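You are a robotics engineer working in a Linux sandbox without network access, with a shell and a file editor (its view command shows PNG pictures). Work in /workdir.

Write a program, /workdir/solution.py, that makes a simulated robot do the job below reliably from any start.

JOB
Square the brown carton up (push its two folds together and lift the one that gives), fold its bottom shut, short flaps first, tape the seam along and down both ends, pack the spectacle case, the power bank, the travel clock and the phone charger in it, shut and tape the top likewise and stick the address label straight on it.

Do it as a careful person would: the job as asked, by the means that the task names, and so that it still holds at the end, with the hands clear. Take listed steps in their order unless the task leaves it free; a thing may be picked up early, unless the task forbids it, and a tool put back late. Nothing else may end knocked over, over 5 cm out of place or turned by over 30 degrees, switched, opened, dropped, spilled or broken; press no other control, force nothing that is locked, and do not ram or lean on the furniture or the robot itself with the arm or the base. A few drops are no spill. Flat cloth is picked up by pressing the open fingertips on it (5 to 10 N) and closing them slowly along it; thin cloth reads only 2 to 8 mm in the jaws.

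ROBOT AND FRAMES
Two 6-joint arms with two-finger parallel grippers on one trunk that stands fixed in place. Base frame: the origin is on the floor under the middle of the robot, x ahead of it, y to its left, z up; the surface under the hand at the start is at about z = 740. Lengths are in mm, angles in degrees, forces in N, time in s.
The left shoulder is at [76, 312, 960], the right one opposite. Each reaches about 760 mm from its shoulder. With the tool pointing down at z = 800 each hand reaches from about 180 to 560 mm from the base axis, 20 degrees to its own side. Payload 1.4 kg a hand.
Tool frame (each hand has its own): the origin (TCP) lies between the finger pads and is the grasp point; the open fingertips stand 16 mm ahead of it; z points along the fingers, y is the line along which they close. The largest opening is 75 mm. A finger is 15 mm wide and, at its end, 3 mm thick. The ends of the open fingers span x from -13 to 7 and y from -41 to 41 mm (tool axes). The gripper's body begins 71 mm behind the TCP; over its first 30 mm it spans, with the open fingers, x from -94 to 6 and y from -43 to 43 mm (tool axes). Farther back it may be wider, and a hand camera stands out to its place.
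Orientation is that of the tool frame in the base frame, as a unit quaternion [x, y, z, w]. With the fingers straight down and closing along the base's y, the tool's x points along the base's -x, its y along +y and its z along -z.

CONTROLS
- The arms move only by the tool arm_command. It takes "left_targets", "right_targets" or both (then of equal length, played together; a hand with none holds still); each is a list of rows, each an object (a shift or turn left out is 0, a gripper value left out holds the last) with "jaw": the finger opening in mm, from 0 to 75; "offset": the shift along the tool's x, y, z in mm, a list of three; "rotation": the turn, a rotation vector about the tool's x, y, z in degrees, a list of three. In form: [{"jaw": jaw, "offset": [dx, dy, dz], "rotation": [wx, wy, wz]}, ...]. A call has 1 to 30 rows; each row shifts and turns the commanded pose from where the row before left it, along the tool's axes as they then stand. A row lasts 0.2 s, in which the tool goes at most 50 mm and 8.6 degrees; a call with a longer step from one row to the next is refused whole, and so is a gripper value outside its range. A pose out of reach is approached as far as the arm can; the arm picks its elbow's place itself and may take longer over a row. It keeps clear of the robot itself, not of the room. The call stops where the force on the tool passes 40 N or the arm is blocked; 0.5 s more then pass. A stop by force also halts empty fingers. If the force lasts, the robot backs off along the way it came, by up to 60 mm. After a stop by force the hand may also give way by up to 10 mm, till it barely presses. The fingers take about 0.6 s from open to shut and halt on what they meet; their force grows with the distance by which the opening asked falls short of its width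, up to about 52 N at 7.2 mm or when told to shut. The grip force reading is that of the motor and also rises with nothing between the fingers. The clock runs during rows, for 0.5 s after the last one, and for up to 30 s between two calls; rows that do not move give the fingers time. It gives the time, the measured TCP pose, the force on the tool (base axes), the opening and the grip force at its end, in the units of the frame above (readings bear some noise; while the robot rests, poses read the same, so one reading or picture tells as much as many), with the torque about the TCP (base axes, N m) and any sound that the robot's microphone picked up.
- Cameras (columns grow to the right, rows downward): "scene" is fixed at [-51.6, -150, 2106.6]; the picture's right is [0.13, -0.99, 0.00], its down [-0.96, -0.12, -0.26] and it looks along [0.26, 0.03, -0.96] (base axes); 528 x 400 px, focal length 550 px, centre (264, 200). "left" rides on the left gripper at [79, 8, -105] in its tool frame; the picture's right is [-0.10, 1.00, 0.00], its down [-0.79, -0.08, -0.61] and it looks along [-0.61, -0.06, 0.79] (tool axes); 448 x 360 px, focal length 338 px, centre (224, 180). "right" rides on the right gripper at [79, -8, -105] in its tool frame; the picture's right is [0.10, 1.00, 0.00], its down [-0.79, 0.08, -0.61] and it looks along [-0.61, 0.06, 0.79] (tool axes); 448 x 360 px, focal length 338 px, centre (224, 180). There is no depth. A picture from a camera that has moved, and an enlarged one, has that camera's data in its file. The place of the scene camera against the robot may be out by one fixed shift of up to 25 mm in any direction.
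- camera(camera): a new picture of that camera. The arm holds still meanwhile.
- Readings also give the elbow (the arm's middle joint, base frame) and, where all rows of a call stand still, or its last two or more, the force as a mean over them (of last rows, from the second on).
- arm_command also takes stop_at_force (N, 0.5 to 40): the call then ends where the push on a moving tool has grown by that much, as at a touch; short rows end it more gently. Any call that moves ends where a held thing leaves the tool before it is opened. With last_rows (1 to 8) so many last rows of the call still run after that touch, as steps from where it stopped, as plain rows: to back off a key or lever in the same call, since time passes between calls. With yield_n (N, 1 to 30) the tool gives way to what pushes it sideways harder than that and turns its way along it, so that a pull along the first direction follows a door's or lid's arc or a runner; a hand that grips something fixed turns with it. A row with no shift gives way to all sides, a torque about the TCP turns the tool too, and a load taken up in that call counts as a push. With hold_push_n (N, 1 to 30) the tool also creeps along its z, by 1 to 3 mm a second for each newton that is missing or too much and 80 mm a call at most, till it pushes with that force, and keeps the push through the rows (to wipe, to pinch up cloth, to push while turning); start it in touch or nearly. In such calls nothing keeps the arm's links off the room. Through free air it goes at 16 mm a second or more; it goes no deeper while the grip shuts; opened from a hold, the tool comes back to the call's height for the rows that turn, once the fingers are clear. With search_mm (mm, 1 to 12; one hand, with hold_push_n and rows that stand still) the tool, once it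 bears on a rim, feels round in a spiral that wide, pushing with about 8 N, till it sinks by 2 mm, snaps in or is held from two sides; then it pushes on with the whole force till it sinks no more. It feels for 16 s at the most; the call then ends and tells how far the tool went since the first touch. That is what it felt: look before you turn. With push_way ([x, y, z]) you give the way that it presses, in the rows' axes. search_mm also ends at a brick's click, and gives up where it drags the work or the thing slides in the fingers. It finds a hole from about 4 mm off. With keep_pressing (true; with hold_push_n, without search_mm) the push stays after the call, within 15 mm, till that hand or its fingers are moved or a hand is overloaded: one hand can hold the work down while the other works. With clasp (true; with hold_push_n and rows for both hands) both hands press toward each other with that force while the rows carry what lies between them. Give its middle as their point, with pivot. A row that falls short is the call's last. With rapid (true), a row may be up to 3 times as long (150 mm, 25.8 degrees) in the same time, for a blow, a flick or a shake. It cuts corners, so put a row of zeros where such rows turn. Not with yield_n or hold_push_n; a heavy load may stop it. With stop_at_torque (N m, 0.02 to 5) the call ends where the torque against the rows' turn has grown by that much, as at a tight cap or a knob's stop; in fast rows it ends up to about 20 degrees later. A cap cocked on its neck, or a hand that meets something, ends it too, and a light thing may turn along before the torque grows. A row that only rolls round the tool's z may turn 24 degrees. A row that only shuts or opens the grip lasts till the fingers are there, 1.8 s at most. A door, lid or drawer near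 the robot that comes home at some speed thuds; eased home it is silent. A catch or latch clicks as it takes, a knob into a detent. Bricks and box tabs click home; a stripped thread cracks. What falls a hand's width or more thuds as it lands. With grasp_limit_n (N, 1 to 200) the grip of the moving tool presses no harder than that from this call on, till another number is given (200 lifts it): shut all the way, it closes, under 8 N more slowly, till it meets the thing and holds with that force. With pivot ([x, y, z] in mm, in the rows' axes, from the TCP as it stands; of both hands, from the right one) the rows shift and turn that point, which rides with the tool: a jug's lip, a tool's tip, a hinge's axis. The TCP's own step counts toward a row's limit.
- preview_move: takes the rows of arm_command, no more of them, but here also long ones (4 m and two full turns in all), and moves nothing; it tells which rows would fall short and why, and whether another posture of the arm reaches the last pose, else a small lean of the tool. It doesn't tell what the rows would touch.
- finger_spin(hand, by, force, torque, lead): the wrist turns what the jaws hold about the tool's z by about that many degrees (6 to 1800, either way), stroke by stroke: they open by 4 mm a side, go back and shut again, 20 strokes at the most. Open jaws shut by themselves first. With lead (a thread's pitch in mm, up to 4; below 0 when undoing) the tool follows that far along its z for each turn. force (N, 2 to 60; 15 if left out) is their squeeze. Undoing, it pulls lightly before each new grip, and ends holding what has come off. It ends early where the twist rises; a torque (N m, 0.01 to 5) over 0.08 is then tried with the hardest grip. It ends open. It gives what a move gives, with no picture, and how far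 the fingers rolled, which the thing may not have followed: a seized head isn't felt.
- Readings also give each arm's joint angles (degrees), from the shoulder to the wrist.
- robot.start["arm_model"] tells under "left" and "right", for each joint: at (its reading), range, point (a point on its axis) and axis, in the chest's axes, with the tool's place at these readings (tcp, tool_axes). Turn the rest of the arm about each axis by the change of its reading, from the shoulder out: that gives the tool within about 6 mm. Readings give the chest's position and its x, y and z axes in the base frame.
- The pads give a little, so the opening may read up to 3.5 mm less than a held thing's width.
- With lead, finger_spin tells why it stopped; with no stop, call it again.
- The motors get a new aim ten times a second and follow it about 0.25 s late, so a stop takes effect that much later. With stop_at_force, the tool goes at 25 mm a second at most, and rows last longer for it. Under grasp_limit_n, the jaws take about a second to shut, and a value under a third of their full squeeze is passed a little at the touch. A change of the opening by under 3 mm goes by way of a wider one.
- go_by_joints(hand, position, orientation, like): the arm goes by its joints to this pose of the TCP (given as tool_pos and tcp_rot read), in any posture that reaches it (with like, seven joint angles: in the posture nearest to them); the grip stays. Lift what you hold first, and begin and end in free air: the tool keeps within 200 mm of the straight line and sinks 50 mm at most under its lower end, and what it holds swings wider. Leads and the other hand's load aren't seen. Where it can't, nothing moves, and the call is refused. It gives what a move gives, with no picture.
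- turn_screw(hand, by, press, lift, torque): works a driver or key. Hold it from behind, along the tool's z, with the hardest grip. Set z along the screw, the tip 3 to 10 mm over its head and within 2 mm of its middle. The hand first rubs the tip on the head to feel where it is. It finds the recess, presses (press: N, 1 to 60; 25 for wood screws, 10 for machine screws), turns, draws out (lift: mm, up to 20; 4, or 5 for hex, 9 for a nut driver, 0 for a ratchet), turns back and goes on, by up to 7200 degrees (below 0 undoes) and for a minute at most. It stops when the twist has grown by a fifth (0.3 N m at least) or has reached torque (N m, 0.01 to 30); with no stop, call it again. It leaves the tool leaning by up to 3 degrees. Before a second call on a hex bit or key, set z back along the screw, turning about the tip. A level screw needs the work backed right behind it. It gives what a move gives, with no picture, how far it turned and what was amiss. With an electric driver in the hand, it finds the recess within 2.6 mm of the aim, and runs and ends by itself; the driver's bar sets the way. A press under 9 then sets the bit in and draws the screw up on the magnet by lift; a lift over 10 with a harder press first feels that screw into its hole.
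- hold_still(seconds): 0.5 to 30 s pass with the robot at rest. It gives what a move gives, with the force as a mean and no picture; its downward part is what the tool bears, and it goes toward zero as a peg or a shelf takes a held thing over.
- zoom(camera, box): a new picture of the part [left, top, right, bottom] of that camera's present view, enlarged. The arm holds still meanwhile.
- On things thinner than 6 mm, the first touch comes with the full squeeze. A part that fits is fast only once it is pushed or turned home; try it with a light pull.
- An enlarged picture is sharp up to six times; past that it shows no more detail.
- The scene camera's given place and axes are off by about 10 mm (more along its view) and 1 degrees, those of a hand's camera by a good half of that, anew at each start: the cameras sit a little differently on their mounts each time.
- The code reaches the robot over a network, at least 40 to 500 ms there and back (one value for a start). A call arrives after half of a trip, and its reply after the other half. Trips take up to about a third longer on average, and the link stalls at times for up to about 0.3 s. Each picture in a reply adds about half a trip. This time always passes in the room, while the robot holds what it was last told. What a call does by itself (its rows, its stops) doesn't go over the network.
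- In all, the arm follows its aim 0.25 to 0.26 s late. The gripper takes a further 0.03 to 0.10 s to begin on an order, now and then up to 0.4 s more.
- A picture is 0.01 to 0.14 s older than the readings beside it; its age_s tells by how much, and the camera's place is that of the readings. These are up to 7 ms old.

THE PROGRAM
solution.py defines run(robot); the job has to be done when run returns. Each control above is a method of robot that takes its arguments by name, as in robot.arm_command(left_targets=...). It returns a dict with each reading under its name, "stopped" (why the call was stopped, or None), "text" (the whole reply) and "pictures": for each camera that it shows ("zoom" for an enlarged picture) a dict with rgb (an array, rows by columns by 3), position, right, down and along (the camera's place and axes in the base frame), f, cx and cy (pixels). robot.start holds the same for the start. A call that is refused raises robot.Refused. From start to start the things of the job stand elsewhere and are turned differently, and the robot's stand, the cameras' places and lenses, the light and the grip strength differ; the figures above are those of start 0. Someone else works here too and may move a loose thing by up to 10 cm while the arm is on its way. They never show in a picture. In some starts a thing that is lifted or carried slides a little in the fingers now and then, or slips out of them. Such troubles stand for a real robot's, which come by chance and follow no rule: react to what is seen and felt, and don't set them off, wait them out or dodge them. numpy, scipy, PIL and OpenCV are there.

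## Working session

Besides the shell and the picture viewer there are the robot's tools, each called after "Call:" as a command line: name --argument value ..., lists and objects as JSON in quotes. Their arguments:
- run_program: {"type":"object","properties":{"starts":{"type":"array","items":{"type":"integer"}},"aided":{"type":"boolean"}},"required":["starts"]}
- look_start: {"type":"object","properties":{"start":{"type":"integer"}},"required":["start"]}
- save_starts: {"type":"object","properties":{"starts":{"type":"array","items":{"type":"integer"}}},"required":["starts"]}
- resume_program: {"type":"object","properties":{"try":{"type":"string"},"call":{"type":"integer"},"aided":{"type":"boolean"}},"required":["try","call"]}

Start 0 reads:
clock: 0.0
left_tool_pos: [327.3, 523.0, 956.3]
left_tcp_rot: [-0.002, 1.0, 0.01, 0.001]
left_force: [-0.6, 0.2, 0.7]
left_moment: [0.03, 0.0, -0.01]
left_width: 74.9
left_grip_force: 0.1
left_joint angles: [-35.4, 24.1, 0.0, 80.7, 74.5, 90.8, -35.2]
left_elbow: [163.8, 374.0, 1201.1]
right_tool_pos: [293.3, -157.9, 1022.6]
right_tcp_rot: [-0.001, 1.0, 0.004, -0.001]
right_force: [-0.5, -0.6, -0.4]
right_moment: [0.02, 0.0, 0.06]
right_width: 74.9
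right_grip_force: 0.0
right_joint angles: [26.9, 9.2, 0.0, 84.8, 85.8, 89.5, 26.8]
right_elbow: [115.9, -272.0, 1220.8]
chest position: [-0.1, -0.2, 960.0]
chest axes: [[1.0, -0.0004, 0.0], [0.0004, 1.0, 0.0], [0.0, 0.0, 1.0]]
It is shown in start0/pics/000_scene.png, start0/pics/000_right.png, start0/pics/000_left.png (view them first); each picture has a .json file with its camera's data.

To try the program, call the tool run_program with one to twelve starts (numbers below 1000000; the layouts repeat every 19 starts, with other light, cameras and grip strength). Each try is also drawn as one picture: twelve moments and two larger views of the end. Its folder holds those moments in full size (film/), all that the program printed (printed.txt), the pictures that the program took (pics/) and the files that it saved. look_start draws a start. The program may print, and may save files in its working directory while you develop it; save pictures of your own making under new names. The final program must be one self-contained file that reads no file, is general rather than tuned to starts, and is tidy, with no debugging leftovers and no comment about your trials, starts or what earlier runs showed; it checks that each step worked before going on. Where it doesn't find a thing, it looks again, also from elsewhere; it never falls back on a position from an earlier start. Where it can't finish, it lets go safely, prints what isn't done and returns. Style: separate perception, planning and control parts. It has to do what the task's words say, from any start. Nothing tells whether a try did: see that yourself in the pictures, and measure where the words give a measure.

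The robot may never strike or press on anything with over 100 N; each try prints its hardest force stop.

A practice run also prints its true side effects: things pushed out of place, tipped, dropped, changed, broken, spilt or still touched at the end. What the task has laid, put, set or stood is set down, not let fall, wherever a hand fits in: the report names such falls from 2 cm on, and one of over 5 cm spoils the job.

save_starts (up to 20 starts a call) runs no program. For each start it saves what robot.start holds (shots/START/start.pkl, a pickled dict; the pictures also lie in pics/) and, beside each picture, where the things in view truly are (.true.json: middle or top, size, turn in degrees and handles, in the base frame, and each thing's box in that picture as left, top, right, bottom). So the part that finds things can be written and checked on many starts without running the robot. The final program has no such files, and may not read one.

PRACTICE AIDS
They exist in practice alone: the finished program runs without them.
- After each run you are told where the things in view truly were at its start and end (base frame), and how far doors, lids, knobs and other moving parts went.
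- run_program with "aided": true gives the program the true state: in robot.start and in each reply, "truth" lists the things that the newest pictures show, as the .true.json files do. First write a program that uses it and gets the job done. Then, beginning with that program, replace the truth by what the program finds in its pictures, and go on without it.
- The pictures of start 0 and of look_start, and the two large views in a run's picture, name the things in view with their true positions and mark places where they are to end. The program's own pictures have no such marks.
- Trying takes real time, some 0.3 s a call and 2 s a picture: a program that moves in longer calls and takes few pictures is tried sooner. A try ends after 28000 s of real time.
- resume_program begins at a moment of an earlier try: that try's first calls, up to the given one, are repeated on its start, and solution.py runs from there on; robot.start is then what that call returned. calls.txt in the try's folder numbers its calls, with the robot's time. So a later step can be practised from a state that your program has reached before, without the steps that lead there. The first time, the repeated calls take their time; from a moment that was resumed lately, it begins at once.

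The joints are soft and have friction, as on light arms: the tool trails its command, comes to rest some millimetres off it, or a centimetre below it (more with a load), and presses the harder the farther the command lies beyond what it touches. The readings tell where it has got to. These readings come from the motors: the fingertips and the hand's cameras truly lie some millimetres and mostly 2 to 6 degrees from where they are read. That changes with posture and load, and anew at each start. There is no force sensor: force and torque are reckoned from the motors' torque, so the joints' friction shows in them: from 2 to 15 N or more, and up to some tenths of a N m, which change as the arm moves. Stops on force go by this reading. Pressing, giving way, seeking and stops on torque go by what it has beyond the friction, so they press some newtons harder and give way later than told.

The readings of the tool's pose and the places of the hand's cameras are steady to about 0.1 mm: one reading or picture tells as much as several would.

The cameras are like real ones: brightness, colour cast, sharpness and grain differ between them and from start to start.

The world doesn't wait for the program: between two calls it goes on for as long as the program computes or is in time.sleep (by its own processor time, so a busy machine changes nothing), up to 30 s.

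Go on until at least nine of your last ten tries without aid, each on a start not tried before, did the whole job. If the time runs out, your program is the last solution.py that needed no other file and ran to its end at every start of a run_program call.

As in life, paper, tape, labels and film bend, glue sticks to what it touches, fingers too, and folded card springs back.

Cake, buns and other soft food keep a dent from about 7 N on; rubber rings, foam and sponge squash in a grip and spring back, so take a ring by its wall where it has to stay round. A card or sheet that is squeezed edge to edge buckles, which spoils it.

```bash
cd /workdir; ls -laR . | head -50; for f in start0/pics/*.json; do echo $f; cat $f; echo; done; nproc; free -g; python3 -V
```

```text
.:
total 16
drwxr-xr-x  4 agent agent 4096 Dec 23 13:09 .
drwxr-xr-x 22 root  root  4096 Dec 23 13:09 ..
drwxr-xr-x  2 agent agent 4096 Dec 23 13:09 pics
drwxr-xr-x  3 agent agent 4096 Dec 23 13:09 start0

./pics:
total 8
drwxr-xr-x 2 agent agent 4096 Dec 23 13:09 .
drwxr-xr-x 4 agent agent 4096 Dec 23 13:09 ..

./start0:
total 12
drwxr-xr-x 3 agent agent 4096 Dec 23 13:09 .
drwxr-xr-x 4 agent agent 4096 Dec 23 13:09 ..
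drwxr-xr-x 2 agent agent 4096 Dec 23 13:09 pics

./start0/pics:
total 712
drwxr-xr-x 2 agent agent   4096 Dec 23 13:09 .
drwxr-xr-x 3 agent agent   4096 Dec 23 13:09 ..
-rw-r--r-- 1 agent agent    196 Jan  1  1970 000_left.json
-rw-r--r-- 1 agent agent 182935 Jan  1  1970 000_left.png
-rw-r--r-- 1 agent agent    195 Jan  1  1970 000_right.json
-rw-r--r-- 1 agent agent 214278 Jan  1  1970 000_right.png
-rw-r--r-- 1 agent agent    195 Jan  1  1970 000_scene.json
-rw-r--r-- 1 agent agent 306933 Jan  1  1970 000_scene.png
start0/pics/000_left.json
{"position": [248.1, 528.9, 1061.7], "right": [0.0948, 0.9953, 0.0199], "down": [0.7851, -0.087, 0.6131], "along": [0.6121, -0.0425, -0.7897], "f": 338.5, "cx": 224.0, "cy": 180.0, "age_s": 0.047}
start0/pics/000_right.json
{"position": [213.7, -165.5, 1128.1], "right": [-0.0988, 0.995, 0.0101], "down": [0.7869, 0.072, 0.6127], "along": [0.6091, 0.0685, -0.7902], "f": 338.5, "cx": 224.0, "cy": 180.0, "age_s": 0.047}
start0/pics/000_scene.json
{"position": [-51.6, -150.0, 2106.6], "right": [0.1281, -0.9918, 0.0], "down": [-0.9568, -0.1236, -0.2632], "along": [0.261, 0.0337, -0.9647], "f": 549.5, "cx": 264.0, "cy": 200.0, "age_s": 0.05}
2
               total        used        free      shared  buff/cache   available
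Mem:               3           0           3           0           0           3
Swap:              0           0           0
Python 3.13.15
```

View /workdir/start0/pics/000_scene.png

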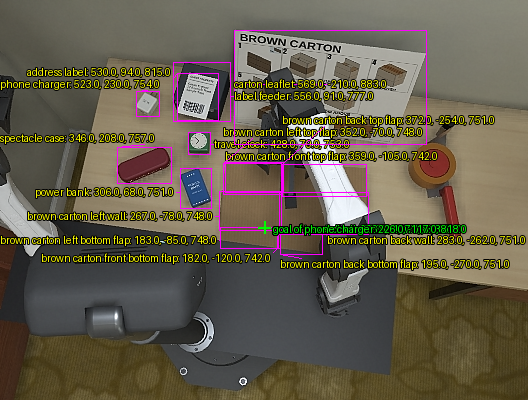

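View /workdir/start0/pics/000_right.png

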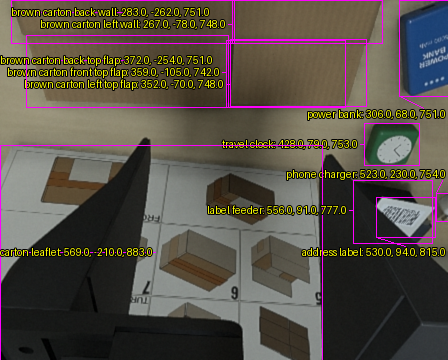

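View /workdir/start0/pics/000_left.png

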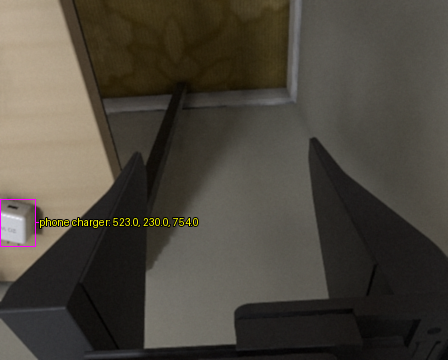

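Call:
save_starts --starts '[0,1,2,3,4,5,6,7,8,9,10,11,12,13,14,15,16,17,18]'

```text
shots/0: start.pkl, pics/000_scene.true.json, pics/000_right.true.json, pics/000_left.true.json
shots/1: start.pkl, pics/000_scene.true.json, pics/000_right.true.json, pics/000_left.true.json
shots/2: start.pkl, pics/000_scene.true.json, pics/000_right.true.json, pics/000_left.true.json
shots/3: start.pkl, pics/000_scene.true.json, pics/000_right.true.json, pics/000_left.true.json
shots/4: start.pkl, pics/000_scene.true.json, pics/000_right.true.json, pics/000_left.true.json
shots/5: start.pkl, pics/000_scene.true.json, pics/000_right.true.json, pics/000_left.true.json
shots/6: start.pkl, pics/000_scene.true.json, pics/000_right.true.json, pics/000_left.true.json
shots/7: start.pkl, pics/000_scene.true.json, pics/000_right.true.json, pics/000_left.true.json
shots/8: start.pkl, pics/000_scene.true.json, pics/000_right.true.json, pics/000_left.true.json
shots/9: start.pkl, pics/000_scene.true.json, pics/000_right.true.json, pics/000_left.true.json
shots/10: start.pkl, pics/000_scene.true.json, pics/000_right.true.json, pics/000_left.true.json
shots/11: start.pkl, pics/000_scene.true.json, pics/000_right.true.json, pics/000_left.true.json
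shots/12: start.pkl, pics/000_scene.true.json, pics/000_right.true.json, pics/000_left.true.json
shots/13: start.pkl, pics/000_scene.true.json, pics/000_right.true.json, pics/000_left.true.json
shots/14: start.pkl, pics/000_scene.true.json, pics/000_right.true.json, pics/000_left.true.json
shots/15: start.pkl, pics/000_scene.true.json, pics/000_right.true.json, pics/000_left.true.json
shots/16: start.pkl, pics/000_scene.true.json, pics/000_right.true.json, pics/000_left.true.json
shots/17: start.pkl, pics/000_scene.true.json, pics/000_right.true.json, pics/000_left.true.json
shots/18: start.pkl, pics/000_scene.true.json, pics/000_right.true.json, pics/000_left.true.json
```

Call:
look_start --start 1

```text
clock: 0.0
left_tool_pos: [295.0, 407.7, 953.0]
left_tcp_rot: [-0.002, 1.0, 0.006, -0.004]
left_force: [0.5, 0.0, -0.1]
left_moment: [0.02, -0.01, 0.01]
left_width: 75.0
left_grip_force: 0.1
left_joint angles: [-20.7, 6.5, 0.0, 104.0, 69.8, 90.8, -20.5]
left_elbow: [106.8, 317.0, 1222.1]
right_tool_pos: [329.1, -218.3, 981.9]
right_tcp_rot: [0.0, 1.0, 0.004, 0.002]
right_force: [-0.6, -0.1, -0.4]
right_moment: [0.02, -0.01, 0.01]
right_width: 75.0
right_grip_force: 0.0
right_joint angles: [14.4, 10.9, 0.0, 92.1, 76.6, 89.5, 14.4]
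right_elbow: [128.0, -282.9, 1218.9]
chest position: [-0.3, 0.0, 959.8]
chest axes: [[1.0, -0.0004, 0.0], [0.0004, 1.0, 0.0], [0.0, 0.0, 1.0]]
pictures: runs/002_start1/pics/000_scene.png, runs/002_start1/pics/000_right.png, runs/002_start1/pics/000_left.png
```

```bash
cd /workdir; ls -R shots/0 runs; cat shots/0/pics/000_scene.true.json; python3 -c "
import pickle
d=pickle.load(open('shots/0/start.pkl','rb'))
for k,v in d.items():
    if k!='pictures': print(k,repr(v))
print({k:{a:(b.shape if hasattr(b,'shape') else b) for a,b in v.items()} for k,v in d['pictures'].items()})
"; pip list 2>/dev/null
```

```text
runs:
002_start1

runs/002_start1:
pics

runs/002_start1/pics:
000_left.json
000_left.png
000_right.json
000_right.png
000_scene.json
000_scene.png

shots/0:
pics
start.pkl

shots/0/pics:
000_left.json
000_left.png
000_left.true.json
000_right.json
000_right.png
000_right.true.json
000_scene.json
000_scene.png
000_scene.true.json
{"time_s": 0.0, "things": [{"name": "spectacle case", "centre": [346.0, 208.0, 757.0], "size": [52.0, 135.0, 34.0], "yaw": -148.0, "tilt": 0, "foot_top_z": [740.0, 774.0], "box": [117, 147, 171, 183]}, {"name": "brown carton inside", "top": [226.0, -117.0, 818.0], "size": [208.0, 138.0], "yaw": -85.0}, {"name": "power bank", "centre": [306.0, 68.0, 751.0], "size": [52.0, 92.0, 23.0], "yaw": -61.0, "tilt": 0, "foot_top_z": [740.0, 763.0], "box": [180, 168, 211, 208]}, {"name": "travel clock", "centre": [428.0, 79.0, 753.0], "size": [54.0, 54.0, 26.0], "yaw": 6.0, "tilt": 0, "foot_top_z": [740.0, 766.0], "box": [188, 132, 210, 154]}, {"name": "phone charger", "centre": [523.0, 230.0, 754.0], "size": [42.0, 64.0, 28.0], "yaw": -112.0, "tilt": 0, "foot_top_z": [740.0, 768.0], "box": [136, 91, 159, 116]}, {"name": "address label", "centre":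 [530.0, 94.0, 815.0], "size": [76.0, 114.0, 0.0], "yaw": -96.0, "tilt": 0, "foot_top_z": [814.0, 816.0], "box": [177, 73, 218, 120]}, {"name": "brown carton left wall", "centre": [267.0, -78.0, 748.0], "moves": "turns", "axis": [-1.0, -0.09, 0.0], "pivot": [274.0, -152.0, 749.0], "now": 2.0, "shut_open": [90.0, 0.0], "box": [219, 191, 281, 230]}, {"name": "brown carton back wall", "centre": [283.0, -262.0, 751.0], "moves": "turns", "axis": [-1.0, -0.09, 0.0], "pivot": [293.0, -372.0, 749.0], "now": 178.0, "shut_open": [90.0, 0.0], "box": [279, 192, 368, 234]}, {"name": "brown carton front top flap", "centre": [359.0, -105.0, 742.0], "handles": [[388.0, -102.0, 742.0]], "moves": "turns", "axis": [0.09, -1.0, 0.0], "pivot": [321.0, -108.0, 742.0], "now": 0.0, "shut_open": [90.0, 0.0], "box": [225, 162, 283, 192]}, {"name": "brown carton left top flap", "centre": [352.0, -70.0, 748.0], "handles": [[381.0, -68.0, 748.0]], "moves": "turns", "axis": [-0.09, 1.0, -0.03], "pivot": [314.0, -74.0, 748.0], "now": 0.0, "shut_open": [90.0, 0.0], "box": [223, 163, 281, 194]}, {"name": "brown carton back top flap", "centre": [372.0, -254.0, 751.0], "handles": [[401.0, -252.0, 751.0]], "moves": "turns", "axis": [-0.09, 1.0, 0.0], "pivot": [334.0, -258.0, 751.0], "now": 0.0, "shut_open": [90.0, 0.0], "box": [282, 164, 366, 196]}, {"name": "brown carton left bottom flap", "centre": [183.0, -85.0, 748.0], "handles": [[155.0, -112.0, 749.0]], "moves": "turns", "axis": [0.09, -1.0, 0.03], "pivot": [221.0, -82.0, 748.0], "now": 0.0, "shut_open": [90.0, 0.0], "box": [220, 227, 278, 248]}, {"name": "brown carton front bottom flap", "centre": [182.0, -120.0, 742.0], "handles": [[149.0, -87.0, 742.0]], "moves": "turns", "axis": [-0.09, 1.0, 0.0], "pivot": [220.0, -117.0, 742.0], "now": 0.0, "shut_open":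 [90.0, 0.0], "box": [277, 232, 280, 248]}, {"name": "brown carton back bottom flap", "centre": [195.0, -270.0, 751.0], "handles": [[168.0, -308.0, 751.0]], "moves": "turns", "axis": [0.09, -1.0, 0.0], "pivot": [233.0, -266.0, 751.0], "now": 0.0, "shut_open": [90.0, 0.0], "box": [280, 232, 322, 254]}, {"name": "carton leaflet", "centre": [569.0, -210.0, 883.0], "size": [420.0, 145.0, 287.0], "yaw": -90.0, "tilt": 0, "foot_top_z": [740.0, 1027.0], "box": [234, 30, 426, 144]}, {"name": "label feeder", "centre": [556.0, 91.0, 777.0], "size": [120.0, 118.0, 75.0], "yaw": -96.0, "tilt": 0, "foot_top_z": [740.0, 815.0], "box": [173, 62, 230, 121]}]}stopped None
text 'clock: 0.0\nleft_tool_pos: [327.3, 523.0, 956.3]\nleft_tcp_rot: [-0.002, 1.0, 0.01, 0.001]\nleft_force: [-0.6, 0.2, 0.7]\nleft_moment: [0.03, 0.0, -0.01]\nleft_width: 74.9\nleft_grip_force: 0.1\nleft_joint angles: [-35.4, 24.1, 0.0, 80.7, 74.5, 90.8, -35.2]\nleft_elbow: [163.8, 374.0, 1201.1]\nright_tool_pos: [293.3, -157.9, 1022.6]\nright_tcp_rot: [-0.001, 1.0, 0.004, -0.001]\nright_force: [-0.5, -0.6, -0.4]\nright_moment: [0.02, 0.0, 0.06]\nright_width: 74.9\nright_grip_force: 0.0\nright_joint angles: [26.9, 9.2, 0.0, 84.8, 85.8, 89.5, 26.8]\nright_elbow: [115.9, -272.0, 1220.8]\nchest position: [-0.1, -0.2, 960.0]\nchest axes: [[1.0, -0.0004, 0.0], [0.0004, 1.0, 0.0], [0.0, 0.0, 1.0]]'
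clock 0.0
left_tool_pos [327.3, 523.0, 956.3]
left_tcp_rot [-0.002, 1.0, 0.01, 0.001]
left_force [-0.6, 0.2, 0.7]
left_moment [0.03, 0.0, -0.01]
left_width 74.9
left_grip_force 0.1
left_joint angles [-35.4, 24.1, 0.0, 80.7, 74.5, 90.8, -35.2]
left_elbow [163.8, 374.0, 1201.1]
right_tool_pos [293.3, -157.9, 1022.6]
right_tcp_rot [-0.001, 1.0, 0.004, -0.001]
right_force [-0.5, -0.6, -0.4]
right_moment [0.02, 0.0, 0.06]
right_width 74.9
right_grip_force 0.0
right_joint angles [26.9, 9.2, 0.0, 84.8, 85.8, 89.5, 26.8]
right_elbow [115.9, -272.0, 1220.8]
chest position [-0.1, -0.2, 960.0]
chest axes [[1.0, -0.0004, 0.0], [0.0004, 1.0, 0.0], [0.0, 0.0, 1.0]]
arm_model {'left': {'at': [-35.35, 24.08, 0.0, 80.68, 74.53, 90.79, -35.17], 'range': [[-148.0, 173.0], [-88.0, 118.0], [0.0, 0.0], [2.0, 175.0], [-88.0, 88.0], [2.0, 178.0], [-118.0, 118.0]], 'point': [[60.0, 300.0, -40.9], [76.3, 311.6, 0.0], [76.3, 311.6, 0.0], [164.2, 373.9, 241.0], [369.9, 519.8, 236.6], [402.8, 543.2, 163.1], [370.7, 521.0, 127.3]], 'axis': [[0.0, 0.0, -1.0], [-0.5786, 0.8156, 0.0], [0.0, 0.0, 0.0], [-0.5786, 0.8156, 0.0], [-0.5786, 0.8156, 0.0], [0.8155, 0.5786, 0.0124], [-0.0021, -0.0184, 0.9998]], 'slides': [False, False, False, False, False, False, False], 'tcp': [327.0, 523.3, -3.8], 'tool_axes': [[-1.0, -0.0032, -0.0022], [-0.0032, 0.9998, 0.0183], [0.0021, 0.0184, -0.9998]]}, 'right': {'at': [26.92, 9.24, 0.0, 84.85, 85.77, 89.51, 26.8], 'range': [[-148.0, 173.0], [-88.0, 118.0], [0.0, 0.0], [2.0, 175.0], [-88.0, 88.0], [2.0, 178.0], [-118.0, 118.0]], 'point': [[60.0, -300.0, -40.9], [77.8, -290.9, 0.0], [77.8, -290.9, 0.0], [115.6, -271.7, 260.6], [337.3, -159.2, 303.0], [372.7, -141.2, 229.1], [337.5, -158.8, 193.7]], 'axis': [[0.0, 0.0, 1.0], [-0.4527, 0.8917, 0.0], [0.0, 0.0, 0.0], [-0.4527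, 0.8917, 0.0], [-0.4527, 0.8917, 0.0], [-0.8917, -0.4527, -0.0026], [-0.0016, 0.0088, -1.0]], 'slides': [False, False, False, False, False, False, False], 'tcp': [293.2, -157.7, 62.7], 'tool_axes': [[-1.0, -0.002, 0.0016], [-0.002, 1.0, 0.0088], [-0.0016, 0.0088, -1.0]]}}
{'scene': {'position': (3,), 'right': (3,), 'down': (3,), 'along': (3,), 'f': 549.5, 'cx': 264.0, 'cy': 200.0, 'age_s': 0.05, 'rgb': (400, 528, 3)}, 'right': {'position': (3,), 'right': (3,), 'down': (3,), 'along': (3,), 'f': 338.5, 'cx': 224.0, 'cy': 180.0, 'age_s': 0.047, 'rgb': (360, 448, 3)}, 'left': {'position': (3,), 'right': (3,), 'down': (3,), 'along': (3,), 'f': 338.5, 'cx': 224.0, 'cy': 180.0, 'age_s': 0.047, 'rgb': (360, 448, 3)}}
```

View /workdir/runs/002_start1/pics/000_scene.png

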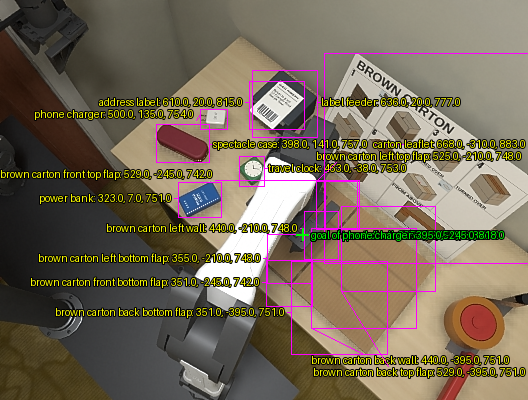

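```bash
cd /workdir; mkdir -p v; python3 -c "
import pickle, numpy as np, cv2
ims=[]
for i in range(19):
    d=pickle.load(open(f'shots/{i}/start.pkl','rb'))
    p=d['pictures']['scene']
    im=p['rgb'][:,:,::-1].copy(); cv2.putText(im,str(i),(5,25),0,1,(0,255,255),2); ims.append(im)
    print(i,p['position'],p['along'],p['f'],im.shape,d['left_tool_pos'],d['right_tool_pos'],d['chest position'], d['pictures']['left']['f'])
ims.append(ims[0]*0)
cv2.imwrite('v/m1.png',np.vstack([np.hstack(ims[r*3:r*3+3]) for r in range(3)]))
cv2.imwrite('v/m2.png',np.vstack([np.hstack(ims[9+r*3:9+r*3+3]) for r in range(3)]))
import json
for i in range(19):
    t={}
    for c in ('scene','left','right'):
        for th in json.load(open(f'shots/{i}/pics/000_{c}.true.json'))['things']: t[th['name']]=th
    print(i)
    for n,th in t.items():
        if 'flap' in n: continue
        print('   ',n,th.get('centre',th.get('top')),th.get('size'),th.get('yaw'),th.get('pivot',''),th.get('axis',''),th.get('now',''),th.get('handles',''))
"; python3 -c "
import numpy, scipy, cv2, PIL; print(numpy.__version__, scipy.__version__, cv2.__version__, PIL.__version__)
import importlib
for m in ['matplotlib','torch','sklearn','mujoco','numba']:
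    try: importlib.import_module(m); print(m,'yes')
    except Exception as e: print(m,'no')
"; which gcc g++ cc
```

```text
0 [ -51.6 -150.  2106.6] [ 0.261   0.0337 -0.9647] 549.5 (400, 528, 3) [327.3, 523.0, 956.3] [293.3, -157.9, 1022.6] [-0.1, -0.2, 960.0] 338.5
1 [ 159.  -348.4 1746.1] [ 0.2481  0.2232 -0.9427] 444.9 (400, 528, 3) [295.0, 407.7, 953.0] [329.1, -218.3, 981.9] [-0.3, 0.0, 959.8] 338.5
2 [  87.2 -665.6 1419.3] [ 0.2167  0.6328 -0.7434] 474.7 (400, 528, 3) [313.6, 112.7, 956.1] [294.4, -156.9, 1012.6] [-0.2, 0.1, 959.9] 338.5
3 [ 192.   -45.4 1791. ] [ 0.2544  0.0544 -0.9656] 424.6 (400, 528, 3) [296.9, 411.7, 1000.6] [331.7, -214.2, 955.5] [0.1, 0.1, 960.0] 338.5
4 [  89.9  -25.7 1784. ] [ 0.2356  0.0064 -0.9718] 451.2 (400, 528, 3) [294.2, 404.7, 953.6] [324.6, -221.6, 955.2] [0.1, 0.1, 960.0] 338.5
5 [ 149.  -817.7 1343.7] [ 0.3258  0.722  -0.6104] 424.8 (400, 528, 3) [283.2, 434.1, 954.0] [325.3, -224.4, 990.4] [0.1, 0.2, 960.2] 338.5
6 [ 166.4  120.8 1771. ] [ 0.2272 -0.0551 -0.9723] 453.6 (400, 528, 3) [275.6, 444.0, 1010.0] [333.0, -211.8, 955.3] [-0.0, 0.0, 960.0] 338.5
7 [  32.6 -248.8 1746.6] [ 0.2956  0.1928 -0.9357] 469.9 (400, 528, 3) [285.3, 430.3, 991.5] [317.8, -232.7, 1000.3] [0.1, -0.1, 960.0] 338.5
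8 [ -143.8 -1220.4  1886.1] [ 0.2714  0.724  -0.6342] 549.5 (400, 528, 3) [270.8, 458.4, 1005.6] [314.1, -117.4, 955.4] [0.0, -0.0, 959.9] 338.5
9 [-126.1  -50.4 2066.8] [ 0.3343 -0.0068 -0.9424] 549.5 (400, 528, 3) [266.0, 461.1, 953.3] [296.3, -154.5, 975.6] [0.0, -0.0, 960.2] 338.5
10 [ -94.5 -580.3 1494.8] [ 0.4288  0.4337 -0.7925] 481.4 (400, 528, 3) [272.4, 31.1, 956.3] [361.0, -307.3, 955.5] [0.1, -0.1, 959.9] 338.5
11 [  -6.  -672.7 1872.9] [ 0.2847  0.4277 -0.8579] 549.5 (400, 528, 3) [250.6, 109.1, 1019.5] [310.4, -119.8, 955.4] [-0.1, 0.0, 959.9] 338.5
12 [  38.9  206.7 2074.6] [ 0.3537 -0.2097 -0.9116] 549.5 (400, 528, 3) [278.6, 439.4, 1009.6] [353.5, -176.2, 955.7] [0.1, 0.1, 960.0] 338.5
13 [  -54.9 -1105.5  2083.2] [ 0.279   0.6052 -0.7456] 549.5 (400, 528, 3) [286.6, 426.1, 982.6] [340.2, -197.9, 975.8] [-0.0, -0.1, 959.9] 338.5
14 [  16.1  156.  1711. ] [ 0.2824 -0.2422 -0.9282] 439.2 (400, 528, 3) [295.9, 157.6, 1012.5] [325.2, -81.0, 955.2] [0.0, -0.0, 959.9] 338.5
15 [  93.5 -130.  1705.8] [ 0.2026 -0.009  -0.9792] 484.4 (400, 528, 3) [273.2, 24.5, 957.0] [296.6, -318.2, 955.2] [0.1, 0.0, 960.0] 338.5
16 [ -70.9 -227.1 2096.2] [ 0.3127  0.1507 -0.9378] 549.5 (400, 528, 3) [279.9, 435.3, 954.0] [331.1, -214.1, 955.4] [-0.1, -0.1, 959.9] 338.5
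17 [  31.2 -745.3 1351.6] [ 0.4193  0.684  -0.5969] 438.4 (400, 528, 3) [285.1, 429.5, 952.9] [299.8, -148.3, 981.5] [0.0, -0.1, 960.0] 338.5
18 [ -44.6 -640.9 1395.7] [ 0.3687  0.6167 -0.6955] 503.7 (400, 528, 3) [301.0, 145.3, 981.7] [263.7, -66.4, 1013.3] [-0.1, 0.1, 959.9] 338.5
0
    spectacle case [346.0, 208.0, 757.0] [52.0, 135.0, 34.0] -148.0    
    brown carton inside [226.0, -117.0, 818.0] [208.0, 138.0] -85.0    
    power bank [306.0, 68.0, 751.0] [52.0, 92.0, 23.0] -61.0    
    travel clock [428.0, 79.0, 753.0] [54.0, 54.0, 26.0] 6.0    
    phone charger [523.0, 230.0, 754.0] [42.0, 64.0, 28.0] -112.0    
    address label [530.0, 94.0, 815.0] [76.0, 114.0, 0.0] -96.0    
    brown carton left wall [267.0, -78.0, 748.0] None None [274.0, -152.0, 749.0] [-1.0, -0.09, 0.0] 2.0 
    brown carton back wall [283.0, -262.0, 751.0] None None [293.0, -372.0, 749.0] [-1.0, -0.09, 0.0] 178.0 
    carton leaflet [569.0, -210.0, 883.0] [420.0, 145.0, 287.0] -90.0    
    label feeder [556.0, 91.0, 777.0] [120.0, 118.0, 75.0] -96.0    
1
    spectacle case [398.0, 141.0, 757.0] [52.0, 135.0, 34.0] -165.0    
    brown carton inside [395.0, -245.0, 818.0] [208.0, 138.0] -90.0    
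    power bank [323.0, 7.0, 751.0] [52.0, 92.0, 23.0] 71.0    
    travel clock [463.0, -38.0, 753.0] [54.0, 54.0, 26.0] -99.0    
    phone charger [500.0, 135.0, 754.0] [42.0, 64.0, 28.0] 37.0    
    address label [610.0, 20.0, 815.0] [76.0, 114.0, 0.0] -90.0    
    brown carton left wall [440.0, -210.0, 748.0] None None [440.0, -285.0, 749.0] [-1.0, 0.0, 0.0] 2.0 
    brown carton back wall [440.0, -395.0, 751.0] None None [440.0, -505.0, 749.0] [-1.0, 0.0, 0.0] 178.0 
    carton leaflet [668.0, -310.0, 883.0] [420.0, 145.0, 287.0] -90.0    
    label feeder [636.0, 20.0, 777.0] [120.0, 118.0, 75.0] -90.0    
2
    brown carton [340.0, -145.0, 742.0] [220.0, 101.0, 4.0] -90.0    
    spectacle case [317.0, 196.0, 757.0] [52.0, 135.0, 34.0] -174.0    
    brown carton inside [295.0, -145.0, 818.0] [208.0, 138.0] -90.0    
    power bank [221.0, 102.0, 751.0] [52.0, 92.0, 23.0] -84.0    
    travel clock [412.0, 9.0, 753.0] [54.0, 54.0, 26.0] -96.0    
    phone charger [345.0, 87.0, 754.0] [42.0, 64.0, 28.0] 76.0    
    address label [510.0, 120.0, 815.0] [76.0, 114.0, 0.0] -90.0    
    brown carton left wall [340.0, -110.0, 748.0] None None [340.0, -185.0, 749.0] [-1.0, 0.0, 0.0] 2.0 
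    label feeder [536.0, 120.0, 777.0] [120.0, 118.0, 75.0] -90.0    
    brown carton back wall [340.0, -295.0, 751.0] None None [340.0, -405.0, 749.0] [-1.0, 0.0, 0.0] 178.0 
3
    brown carton [485.0, -263.0, 742.0] [220.0, 101.0, 4.0] -89.0    
    spectacle case [427.0, 91.0, 757.0] [52.0, 135.0, 34.0] -119.0    
    brown carton inside [440.0, -264.0, 818.0] [208.0, 138.0] -89.0    
    power bank [577.0, 191.0, 751.0] [52.0, 92.0, 23.0] 172.0    
    travel clock [466.0, -63.0, 753.0] [54.0, 54.0, 26.0] 156.0    
    phone charger [557.0, 1.0, 754.0] [42.0, 64.0, 28.0] -57.0    
    address label [683.0, 41.0, 815.0] [76.0, 114.0, 0.0] -95.0    
    brown carton left wall [484.0, -228.0, 748.0] None None [486.0, -303.0, 749.0] [-1.0, -0.02, 0.0] 2.0 
    brown carton back wall [487.0, -413.0, 751.0] None None [489.0, -523.0, 749.0] [-1.0, -0.02, 0.0] 178.0 
    carton leaflet [705.0, -270.0, 883.0] [420.0, 145.0, 287.0] -92.0    
4
    brown carton [370.0, -259.0, 742.0] [220.0, 101.0, 4.0] -101.0    
    spectacle case [428.0, 152.0, 757.0] [52.0, 135.0, 34.0] -109.0    
    brown carton inside [326.0, -250.0, 818.0] [208.0, 138.0] -101.0    
    power bank [299.0, -6.0, 751.0] [52.0, 92.0, 23.0] 149.0    
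    travel clock [418.0, -35.0, 753.0] [54.0, 54.0, 26.0] 119.0    
    phone charger [609.0, 191.0, 754.0] [42.0, 64.0, 28.0] -96.0    
    address label [589.0, 67.0, 815.0] [76.0, 114.0, 0.0] -86.0    
    brown carton left wall [376.0, -225.0, 748.0] None None [362.0, -298.0, 749.0] [-0.98, 0.2, 0.0] 2.0 
    brown carton back wall [340.0, -406.0, 751.0] None None [319.0, -514.0, 749.0] [-0.98, 0.2, 0.0] 178.0 
    carton leaflet [598.0, -236.0, 883.0] [420.0, 145.0, 287.0] -87.0    
5
    spectacle case [461.0, 238.0, 757.0] [52.0, 135.0, 34.0] -118.0    
    brown carton inside [375.0, -224.0, 818.0] [208.0, 138.0] -105.0    
    power bank [452.0, 32.0, 751.0] [52.0, 92.0, 23.0] -114.0    
    travel clock [332.0, 158.0, 753.0] [54.0, 54.0, 26.0] 22.0    
    phone charger [466.0, 133.0, 754.0] [42.0, 64.0, 28.0] -9.0    
    address label [606.0, 150.0, 815.0] [76.0, 114.0, 0.0] -81.0    
    brown carton left wall [427.0, -202.0, 748.0] None None [407.0, -275.0, 749.0] [-0.96, 0.27, 0.0] 2.0 
    brown carton back wall [378.0, -381.0, 751.0] None None [348.0, -487.0, 749.0] [-0.96, 0.27, 0.0] 178.0 
    brown carton right wall [368.0, -415.0, 744.0] None None [388.0, -342.0, 743.0] [-0.96, 0.27, 0.0] 2.0 
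6
    spectacle case [343.0, 205.0, 757.0] [52.0, 135.0, 34.0] -122.0    
    brown carton inside [395.0, -145.0, 818.0] [208.0, 138.0] -90.0    
    power bank [301.0, 35.0, 751.0] [52.0, 92.0, 23.0] -4.0    
    travel clock [444.0, 99.0, 753.0] [54.0, 54.0, 26.0] -10.0    
    phone charger [460.0, 14.0, 754.0] [42.0, 64.0, 28.0] -93.0    
    address label [610.0, 120.0, 815.0] [76.0, 114.0, 0.0] -90.0    
    brown carton back wall [440.0, -295.0, 751.0] None None [440.0, -405.0, 749.0] [-1.0, 0.0, 0.0] 178.0 
    brown carton left wall [440.0, -110.0, 748.0] None None [440.0, -185.0, 749.0] [-1.0, 0.0, 0.0] 2.0 
    carton leaflet [669.0, -210.0, 883.0] [420.0, 145.0, 287.0] -90.0    
    red tape gun [478.0, -543.0, 769.0] [307.0, 125.0, 58.0] 5.0    [[387.0, -568.0, 769.0]]
7
    spectacle case [423.0, 201.0, 757.0] [52.0, 135.0, 34.0] 80.0    
    brown carton inside [295.0, -195.0, 818.0] [208.0, 138.0] -90.0    
    power bank [218.0, 106.0, 751.0] [52.0, 92.0, 23.0] 9.0    
    travel clock [421.0, -15.0, 753.0] [54.0, 54.0, 26.0] -11.0    
    phone charger [285.0, 221.0, 754.0] [42.0, 64.0, 28.0] 159.0    
    address label [510.0, 70.0, 815.0] [76.0, 114.0, 0.0] -90.0    
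    brown carton left wall [340.0, -160.0, 748.0] None None [340.0, -235.0, 749.0] [-1.0, 0.0, 0.0] 2.0 
    brown carton back wall [340.0, -345.0, 751.0] None None [340.0, -455.0, 749.0] [-1.0, 0.0, 0.0] 178.0 
    carton leaflet [568.0, -260.0, 883.0] [420.0, 145.0, 287.0] -90.0    
    red tape gun [378.0, -593.0, 769.0] [307.0, 125.0, 58.0] 5.0    [[287.0, -618.0, 769.0]]
8
    spectacle case [257.0, 113.0, 757.0] [52.0, 135.0, 34.0] -76.0    
    brown carton inside [295.0, -145.0, 818.0] [208.0, 138.0] -90.0    
    power bank [233.0, 20.0, 751.0] [52.0, 92.0, 23.0] 99.0    
    travel clock [477.0, 247.0, 753.0] [54.0, 54.0, 26.0] -108.0    
    phone charger [394.0, 265.0, 754.0] [42.0, 64.0, 28.0] -91.0    
    address label [510.0, 120.0, 815.0] [76.0, 114.0, 0.0] -90.0    
    brown carton left wall [340.0, -110.0, 748.0] None None [340.0, -185.0, 749.0] [-1.0, 0.0, 0.0] 2.0 
    brown carton back wall [340.0, -295.0, 751.0] None None [340.0, -405.0, 749.0] [-1.0, 0.0, 0.0] 178.0 
    carton leaflet [569.0, -210.0, 883.0] [420.0, 145.0, 287.0] -90.0    
    brown carton right wall [340.0, -330.0, 744.0] None None [340.0, -255.0, 743.0] [-1.0, 0.0, 0.0] 2.0 
9
    spectacle case [219.0, 194.0, 757.0] [52.0, 135.0, 34.0] 149.0    
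    brown carton inside [295.0, -145.0, 818.0] [208.0, 138.0] -90.0    
    power bank [363.0, 45.0, 751.0] [52.0, 92.0, 23.0] 102.0    
    travel clock [380.0, 220.0, 753.0] [54.0, 54.0, 26.0] 115.0    
    phone charger [497.0, 243.0, 754.0] [42.0, 64.0, 28.0] 21.0    
    address label [510.0, 120.0, 815.0] [76.0, 114.0, 0.0] -90.0    
    brown carton left wall [340.0, -110.0, 748.0] None None [340.0, -185.0, 749.0] [-1.0, 0.0, 0.0] 2.0 
    brown carton back wall [340.0, -295.0, 751.0] None None [340.0, -405.0, 749.0] [-1.0, 0.0, 0.0] 178.0 
    carton leaflet [569.0, -210.0, 883.0] [420.0, 145.0, 287.0] -90.0    
    label feeder [536.0, 120.0, 777.0] [120.0, 118.0, 75.0] -90.0    
10
    brown carton [300.0, -230.0, 742.0] [220.0, 101.0, 4.0] -88.0    
    spectacle case [283.0, 146.0, 757.0] [52.0, 135.0, 34.0] 116.0    
    brown carton inside [255.0, -232.0, 818.0] [208.0, 138.0] -88.0    
    power bank [271.0, -17.0, 751.0] [52.0, 92.0, 23.0] -13.0    
    travel clock [429.0, -52.0, 753.0] [54.0, 54.0, 26.0] -176.0    
    phone charger [440.0, 164.0, 754.0] [42.0, 64.0, 28.0] -82.0    
    address label [521.0, 60.0, 815.0] [76.0, 114.0, 0.0] -94.0    
    brown carton back wall [306.0, -380.0, 751.0] None None [310.0, -490.0, 749.0] [-1.0, -0.04, 0.0] 178.0 
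    carton leaflet [564.0, -310.0, 883.0] [420.0, 145.0, 287.0] -91.0    
    brown carton left wall [298.0, -195.0, 748.0] None None [301.0, -270.0, 749.0] [-1.0, -0.04, 0.0] 2.0 
11
    brown carton [331.0, -158.0, 742.0] [220.0, 101.0, 4.0] -103.0    
    spectacle case [265.0, 74.0, 757.0] [52.0, 135.0, 34.0] 6.0    
    brown carton inside [287.0, -148.0, 818.0] [208.0, 138.0] -103.0    
    power bank [397.0, 42.0, 751.0] [52.0, 92.0, 23.0] -171.0    
    travel clock [344.0, 295.0, 753.0] [54.0, 54.0, 26.0] 117.0    
    phone charger [354.0, 175.0, 754.0] [42.0, 64.0, 28.0] -98.0    
    address label [510.0, 137.0, 815.0] [76.0, 114.0, 0.0] -122.0    
    brown carton left wall [338.0, -123.0, 748.0] None None [322.0, -197.0, 749.0] [-0.98, 0.22, 0.0] 2.0 
    brown carton back wall [298.0, -304.0, 751.0] None None [273.0, -411.0, 749.0] [-0.98, 0.22, 0.0] 178.0 
    carton leaflet [561.0, -260.0, 883.0] [420.0, 145.0, 287.0] -88.0    
12
    brown carton [490.0, -195.0, 742.0] [220.0, 101.0, 4.0] -90.0    
    spectacle case [369.0, 173.0, 757.0] [52.0, 135.0, 34.0] 14.0    
    brown carton inside [445.0, -195.0, 818.0] [208.0, 138.0] -90.0    
    power bank [445.0, 24.0, 751.0] [52.0, 92.0, 23.0] 100.0    
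    travel clock [546.0, 218.0, 753.0] [54.0, 54.0, 26.0] -15.0    
    phone charger [571.0, 114.0, 754.0] [42.0, 64.0, 28.0] 31.0    
    address label [660.0, 70.0, 815.0] [76.0, 114.0, 0.0] -90.0    
    brown carton left wall [490.0, -160.0, 748.0] None None [490.0, -235.0, 749.0] [-1.0, 0.0, 0.0] 2.0 
    brown carton back wall [490.0, -345.0, 751.0] None None [490.0, -455.0, 749.0] [-1.0, 0.0, 0.0] 178.0 
    carton leaflet [718.0, -260.0, 883.0] [420.0, 145.0, 287.0] -90.0    
13
    brown carton [465.0, -214.0, 742.0] [220.0, 101.0, 4.0] -90.0    
    spectacle case [377.0, 145.0, 757.0] [52.0, 135.0, 34.0] -88.0    
    brown carton inside [420.0, -214.0, 818.0] [208.0, 138.0] -90.0    
    power bank [359.0, -1.0, 751.0] [52.0, 92.0, 23.0] -166.0    
    travel clock [492.0, 5.0, 753.0] [54.0, 54.0, 26.0] 170.0    
    phone charger [503.0, 162.0, 754.0] [42.0, 64.0, 28.0] -113.0    
    address label [608.0, 130.0, 815.0] [76.0, 114.0, 0.0] -71.0    
    brown carton left wall [464.0, -179.0, 748.0] None None [465.0, -254.0, 749.0] [-1.0, -0.01, 0.0] 2.0 
    brown carton back wall [466.0, -364.0, 751.0] None None [466.0, -474.0, 749.0] [-1.0, -0.01, 0.0] 178.0 
    carton leaflet [668.0, -260.0, 883.0] [420.0, 145.0, 287.0] -90.0    
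14
    brown carton [305.0, -81.0, 742.0] [220.0, 101.0, 4.0] -86.0    
    spectacle case [244.0, 323.0, 757.0] [52.0, 135.0, 34.0] -154.0    
    brown carton inside [260.0, -84.0, 818.0] [208.0, 138.0] -86.0    
    power bank [243.0, 127.0, 751.0] [52.0, 92.0, 23.0] 67.0    
    travel clock [343.0, 134.0, 753.0] [54.0, 54.0, 26.0] -175.0    
    phone charger [366.0, 260.0, 754.0] [42.0, 64.0, 28.0] 108.0    
    address label [472.0, 150.0, 815.0] [76.0, 114.0, 0.0] -80.0    
    brown carton left wall [303.0, -46.0, 748.0] None None [307.0, -121.0, 749.0] [-1.0, -0.06, 0.0] 2.0 
    brown carton back wall [314.0, -230.0, 751.0] None None [322.0, -340.0, 749.0] [-1.0, -0.06, 0.0] 178.0 
    carton leaflet [563.0, -166.0, 883.0] [420.0, 145.0, 287.0] -87.0    
15
    brown carton [340.0, -245.0, 742.0] [220.0, 101.0, 4.0] -90.0    
    spectacle case [285.0, 133.0, 757.0] [52.0, 135.0, 34.0] -29.0    
    brown carton inside [295.0, -245.0, 818.0] [208.0, 138.0] -90.0    
    power bank [253.0, -72.0, 751.0] [52.0, 92.0, 23.0] -87.0    
    travel clock [400.0, -81.0, 753.0] [54.0, 54.0, 26.0] 34.0    
    phone charger [400.0, 153.0, 754.0] [42.0, 64.0, 28.0] 34.0    
    address label [510.0, 20.0, 815.0] [76.0, 114.0, 0.0] -90.0    
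    brown carton back wall [340.0, -395.0, 751.0] None None [340.0, -505.0, 749.0] [-1.0, 0.0, 0.0] 178.0 
    brown carton left wall [340.0, -210.0, 748.0] None None [340.0, -285.0, 749.0] [-1.0, 0.0, 0.0] 2.0 
    carton leaflet [568.0, -310.0, 883.0] [420.0, 145.0, 287.0] -90.0    
16
    spectacle case [288.0, 232.0, 757.0] [52.0, 135.0, 34.0] 174.0    
    brown carton inside [295.0, -195.0, 818.0] [208.0, 138.0] -90.0    
    power bank [216.0, 51.0, 751.0] [52.0, 92.0, 23.0] 1.0    
    travel clock [511.0, 181.0, 753.0] [54.0, 54.0, 26.0] -37.0    
    phone charger [401.0, 166.0, 754.0] [42.0, 64.0, 28.0] -56.0    
    address label [510.0, 70.0, 815.0] [76.0, 114.0, 0.0] -90.0    
    brown carton left wall [340.0, -160.0, 748.0] None None [340.0, -235.0, 749.0] [-1.0, 0.0, 0.0] 2.0 
    brown carton back wall [340.0, -345.0, 751.0] None None [340.0, -455.0, 749.0] [-1.0, 0.0, 0.0] 178.0 
    carton leaflet [568.0, -260.0, 883.0] [420.0, 145.0, 287.0] -90.0    
    label feeder [536.0, 70.0, 777.0] [120.0, 118.0, 75.0] -90.0    
17
    spectacle case [544.0, 212.0, 757.0] [52.0, 135.0, 34.0] 34.0    
    brown carton inside [394.0, -200.0, 818.0] [208.0, 138.0] -98.0    
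    power bank [349.0, -17.0, 751.0] [52.0, 92.0, 23.0] -18.0    
    travel clock [403.0, 223.0, 753.0] [54.0, 54.0, 26.0] 112.0    
    phone charger [455.0, 21.0, 754.0] [42.0, 64.0, 28.0] -12.0    
    address label [550.0, 33.0, 815.0] [76.0, 114.0, 0.0] -80.0    
    brown carton left wall [443.0, -171.0, 748.0] None None [433.0, -246.0, 749.0] [-0.99, 0.13, 0.0] 2.0 
    brown carton back wall [418.0, -355.0, 751.0] None None [404.0, -464.0, 749.0] [-0.99, 0.13, 0.0] 178.0 
    brown carton right wall [414.0, -390.0, 744.0] None None [423.0, -315.0, 743.0] [-0.99, 0.13, 0.0] 2.0 
18
    brown carton [291.0, -139.0, 742.0] [220.0, 101.0, 4.0] -80.0    
    spectacle case [268.0, 314.0, 757.0] [52.0, 135.0, 34.0] 154.0    
    brown carton inside [247.0, -147.0, 818.0] [208.0, 138.0] -80.0    
    power bank [264.0, 95.0, 751.0] [52.0, 92.0, 23.0] -160.0    
    travel clock [389.0, 119.0, 753.0] [54.0, 54.0, 26.0] -149.0    
    phone charger [381.0, 346.0, 754.0] [42.0, 64.0, 28.0] -49.0    
    address label [535.0, 215.0, 815.0] [76.0, 114.0, 0.0] -94.0    
    brown carton left wall [286.0, -104.0, 748.0] None None [298.0, -178.0, 749.0] [-0.99, -0.17, 0.0] 2.0 
    label feeder [560.0, 213.0, 777.0] [120.0, 118.0, 75.0] -94.0    
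    brown carton back wall [316.0, -287.0, 751.0] None None [335.0, -395.0, 749.0] [-0.99, -0.17, 0.0] 178.0 
    carton leaflet [559.0, -191.0, 883.0] [420.0, 145.0, 287.0] -91.0    
2.3.5 1.16.1 4.12.0 12.3.0
matplotlib no
torch no
sklearn no
mujoco yes
numba nowhich: no gcc in (/usr/local/sbin:/usr/local/bin:/usr/sbin:/usr/bin:/sbin:/bin)
which: no g++ in (/usr/local/sbin:/usr/local/bin:/usr/sbin:/usr/bin:/sbin:/bin)
which: no cc in (/usr/local/sbin:/usr/local/bin:/usr/sbin:/usr/bin:/sbin:/bin)
```

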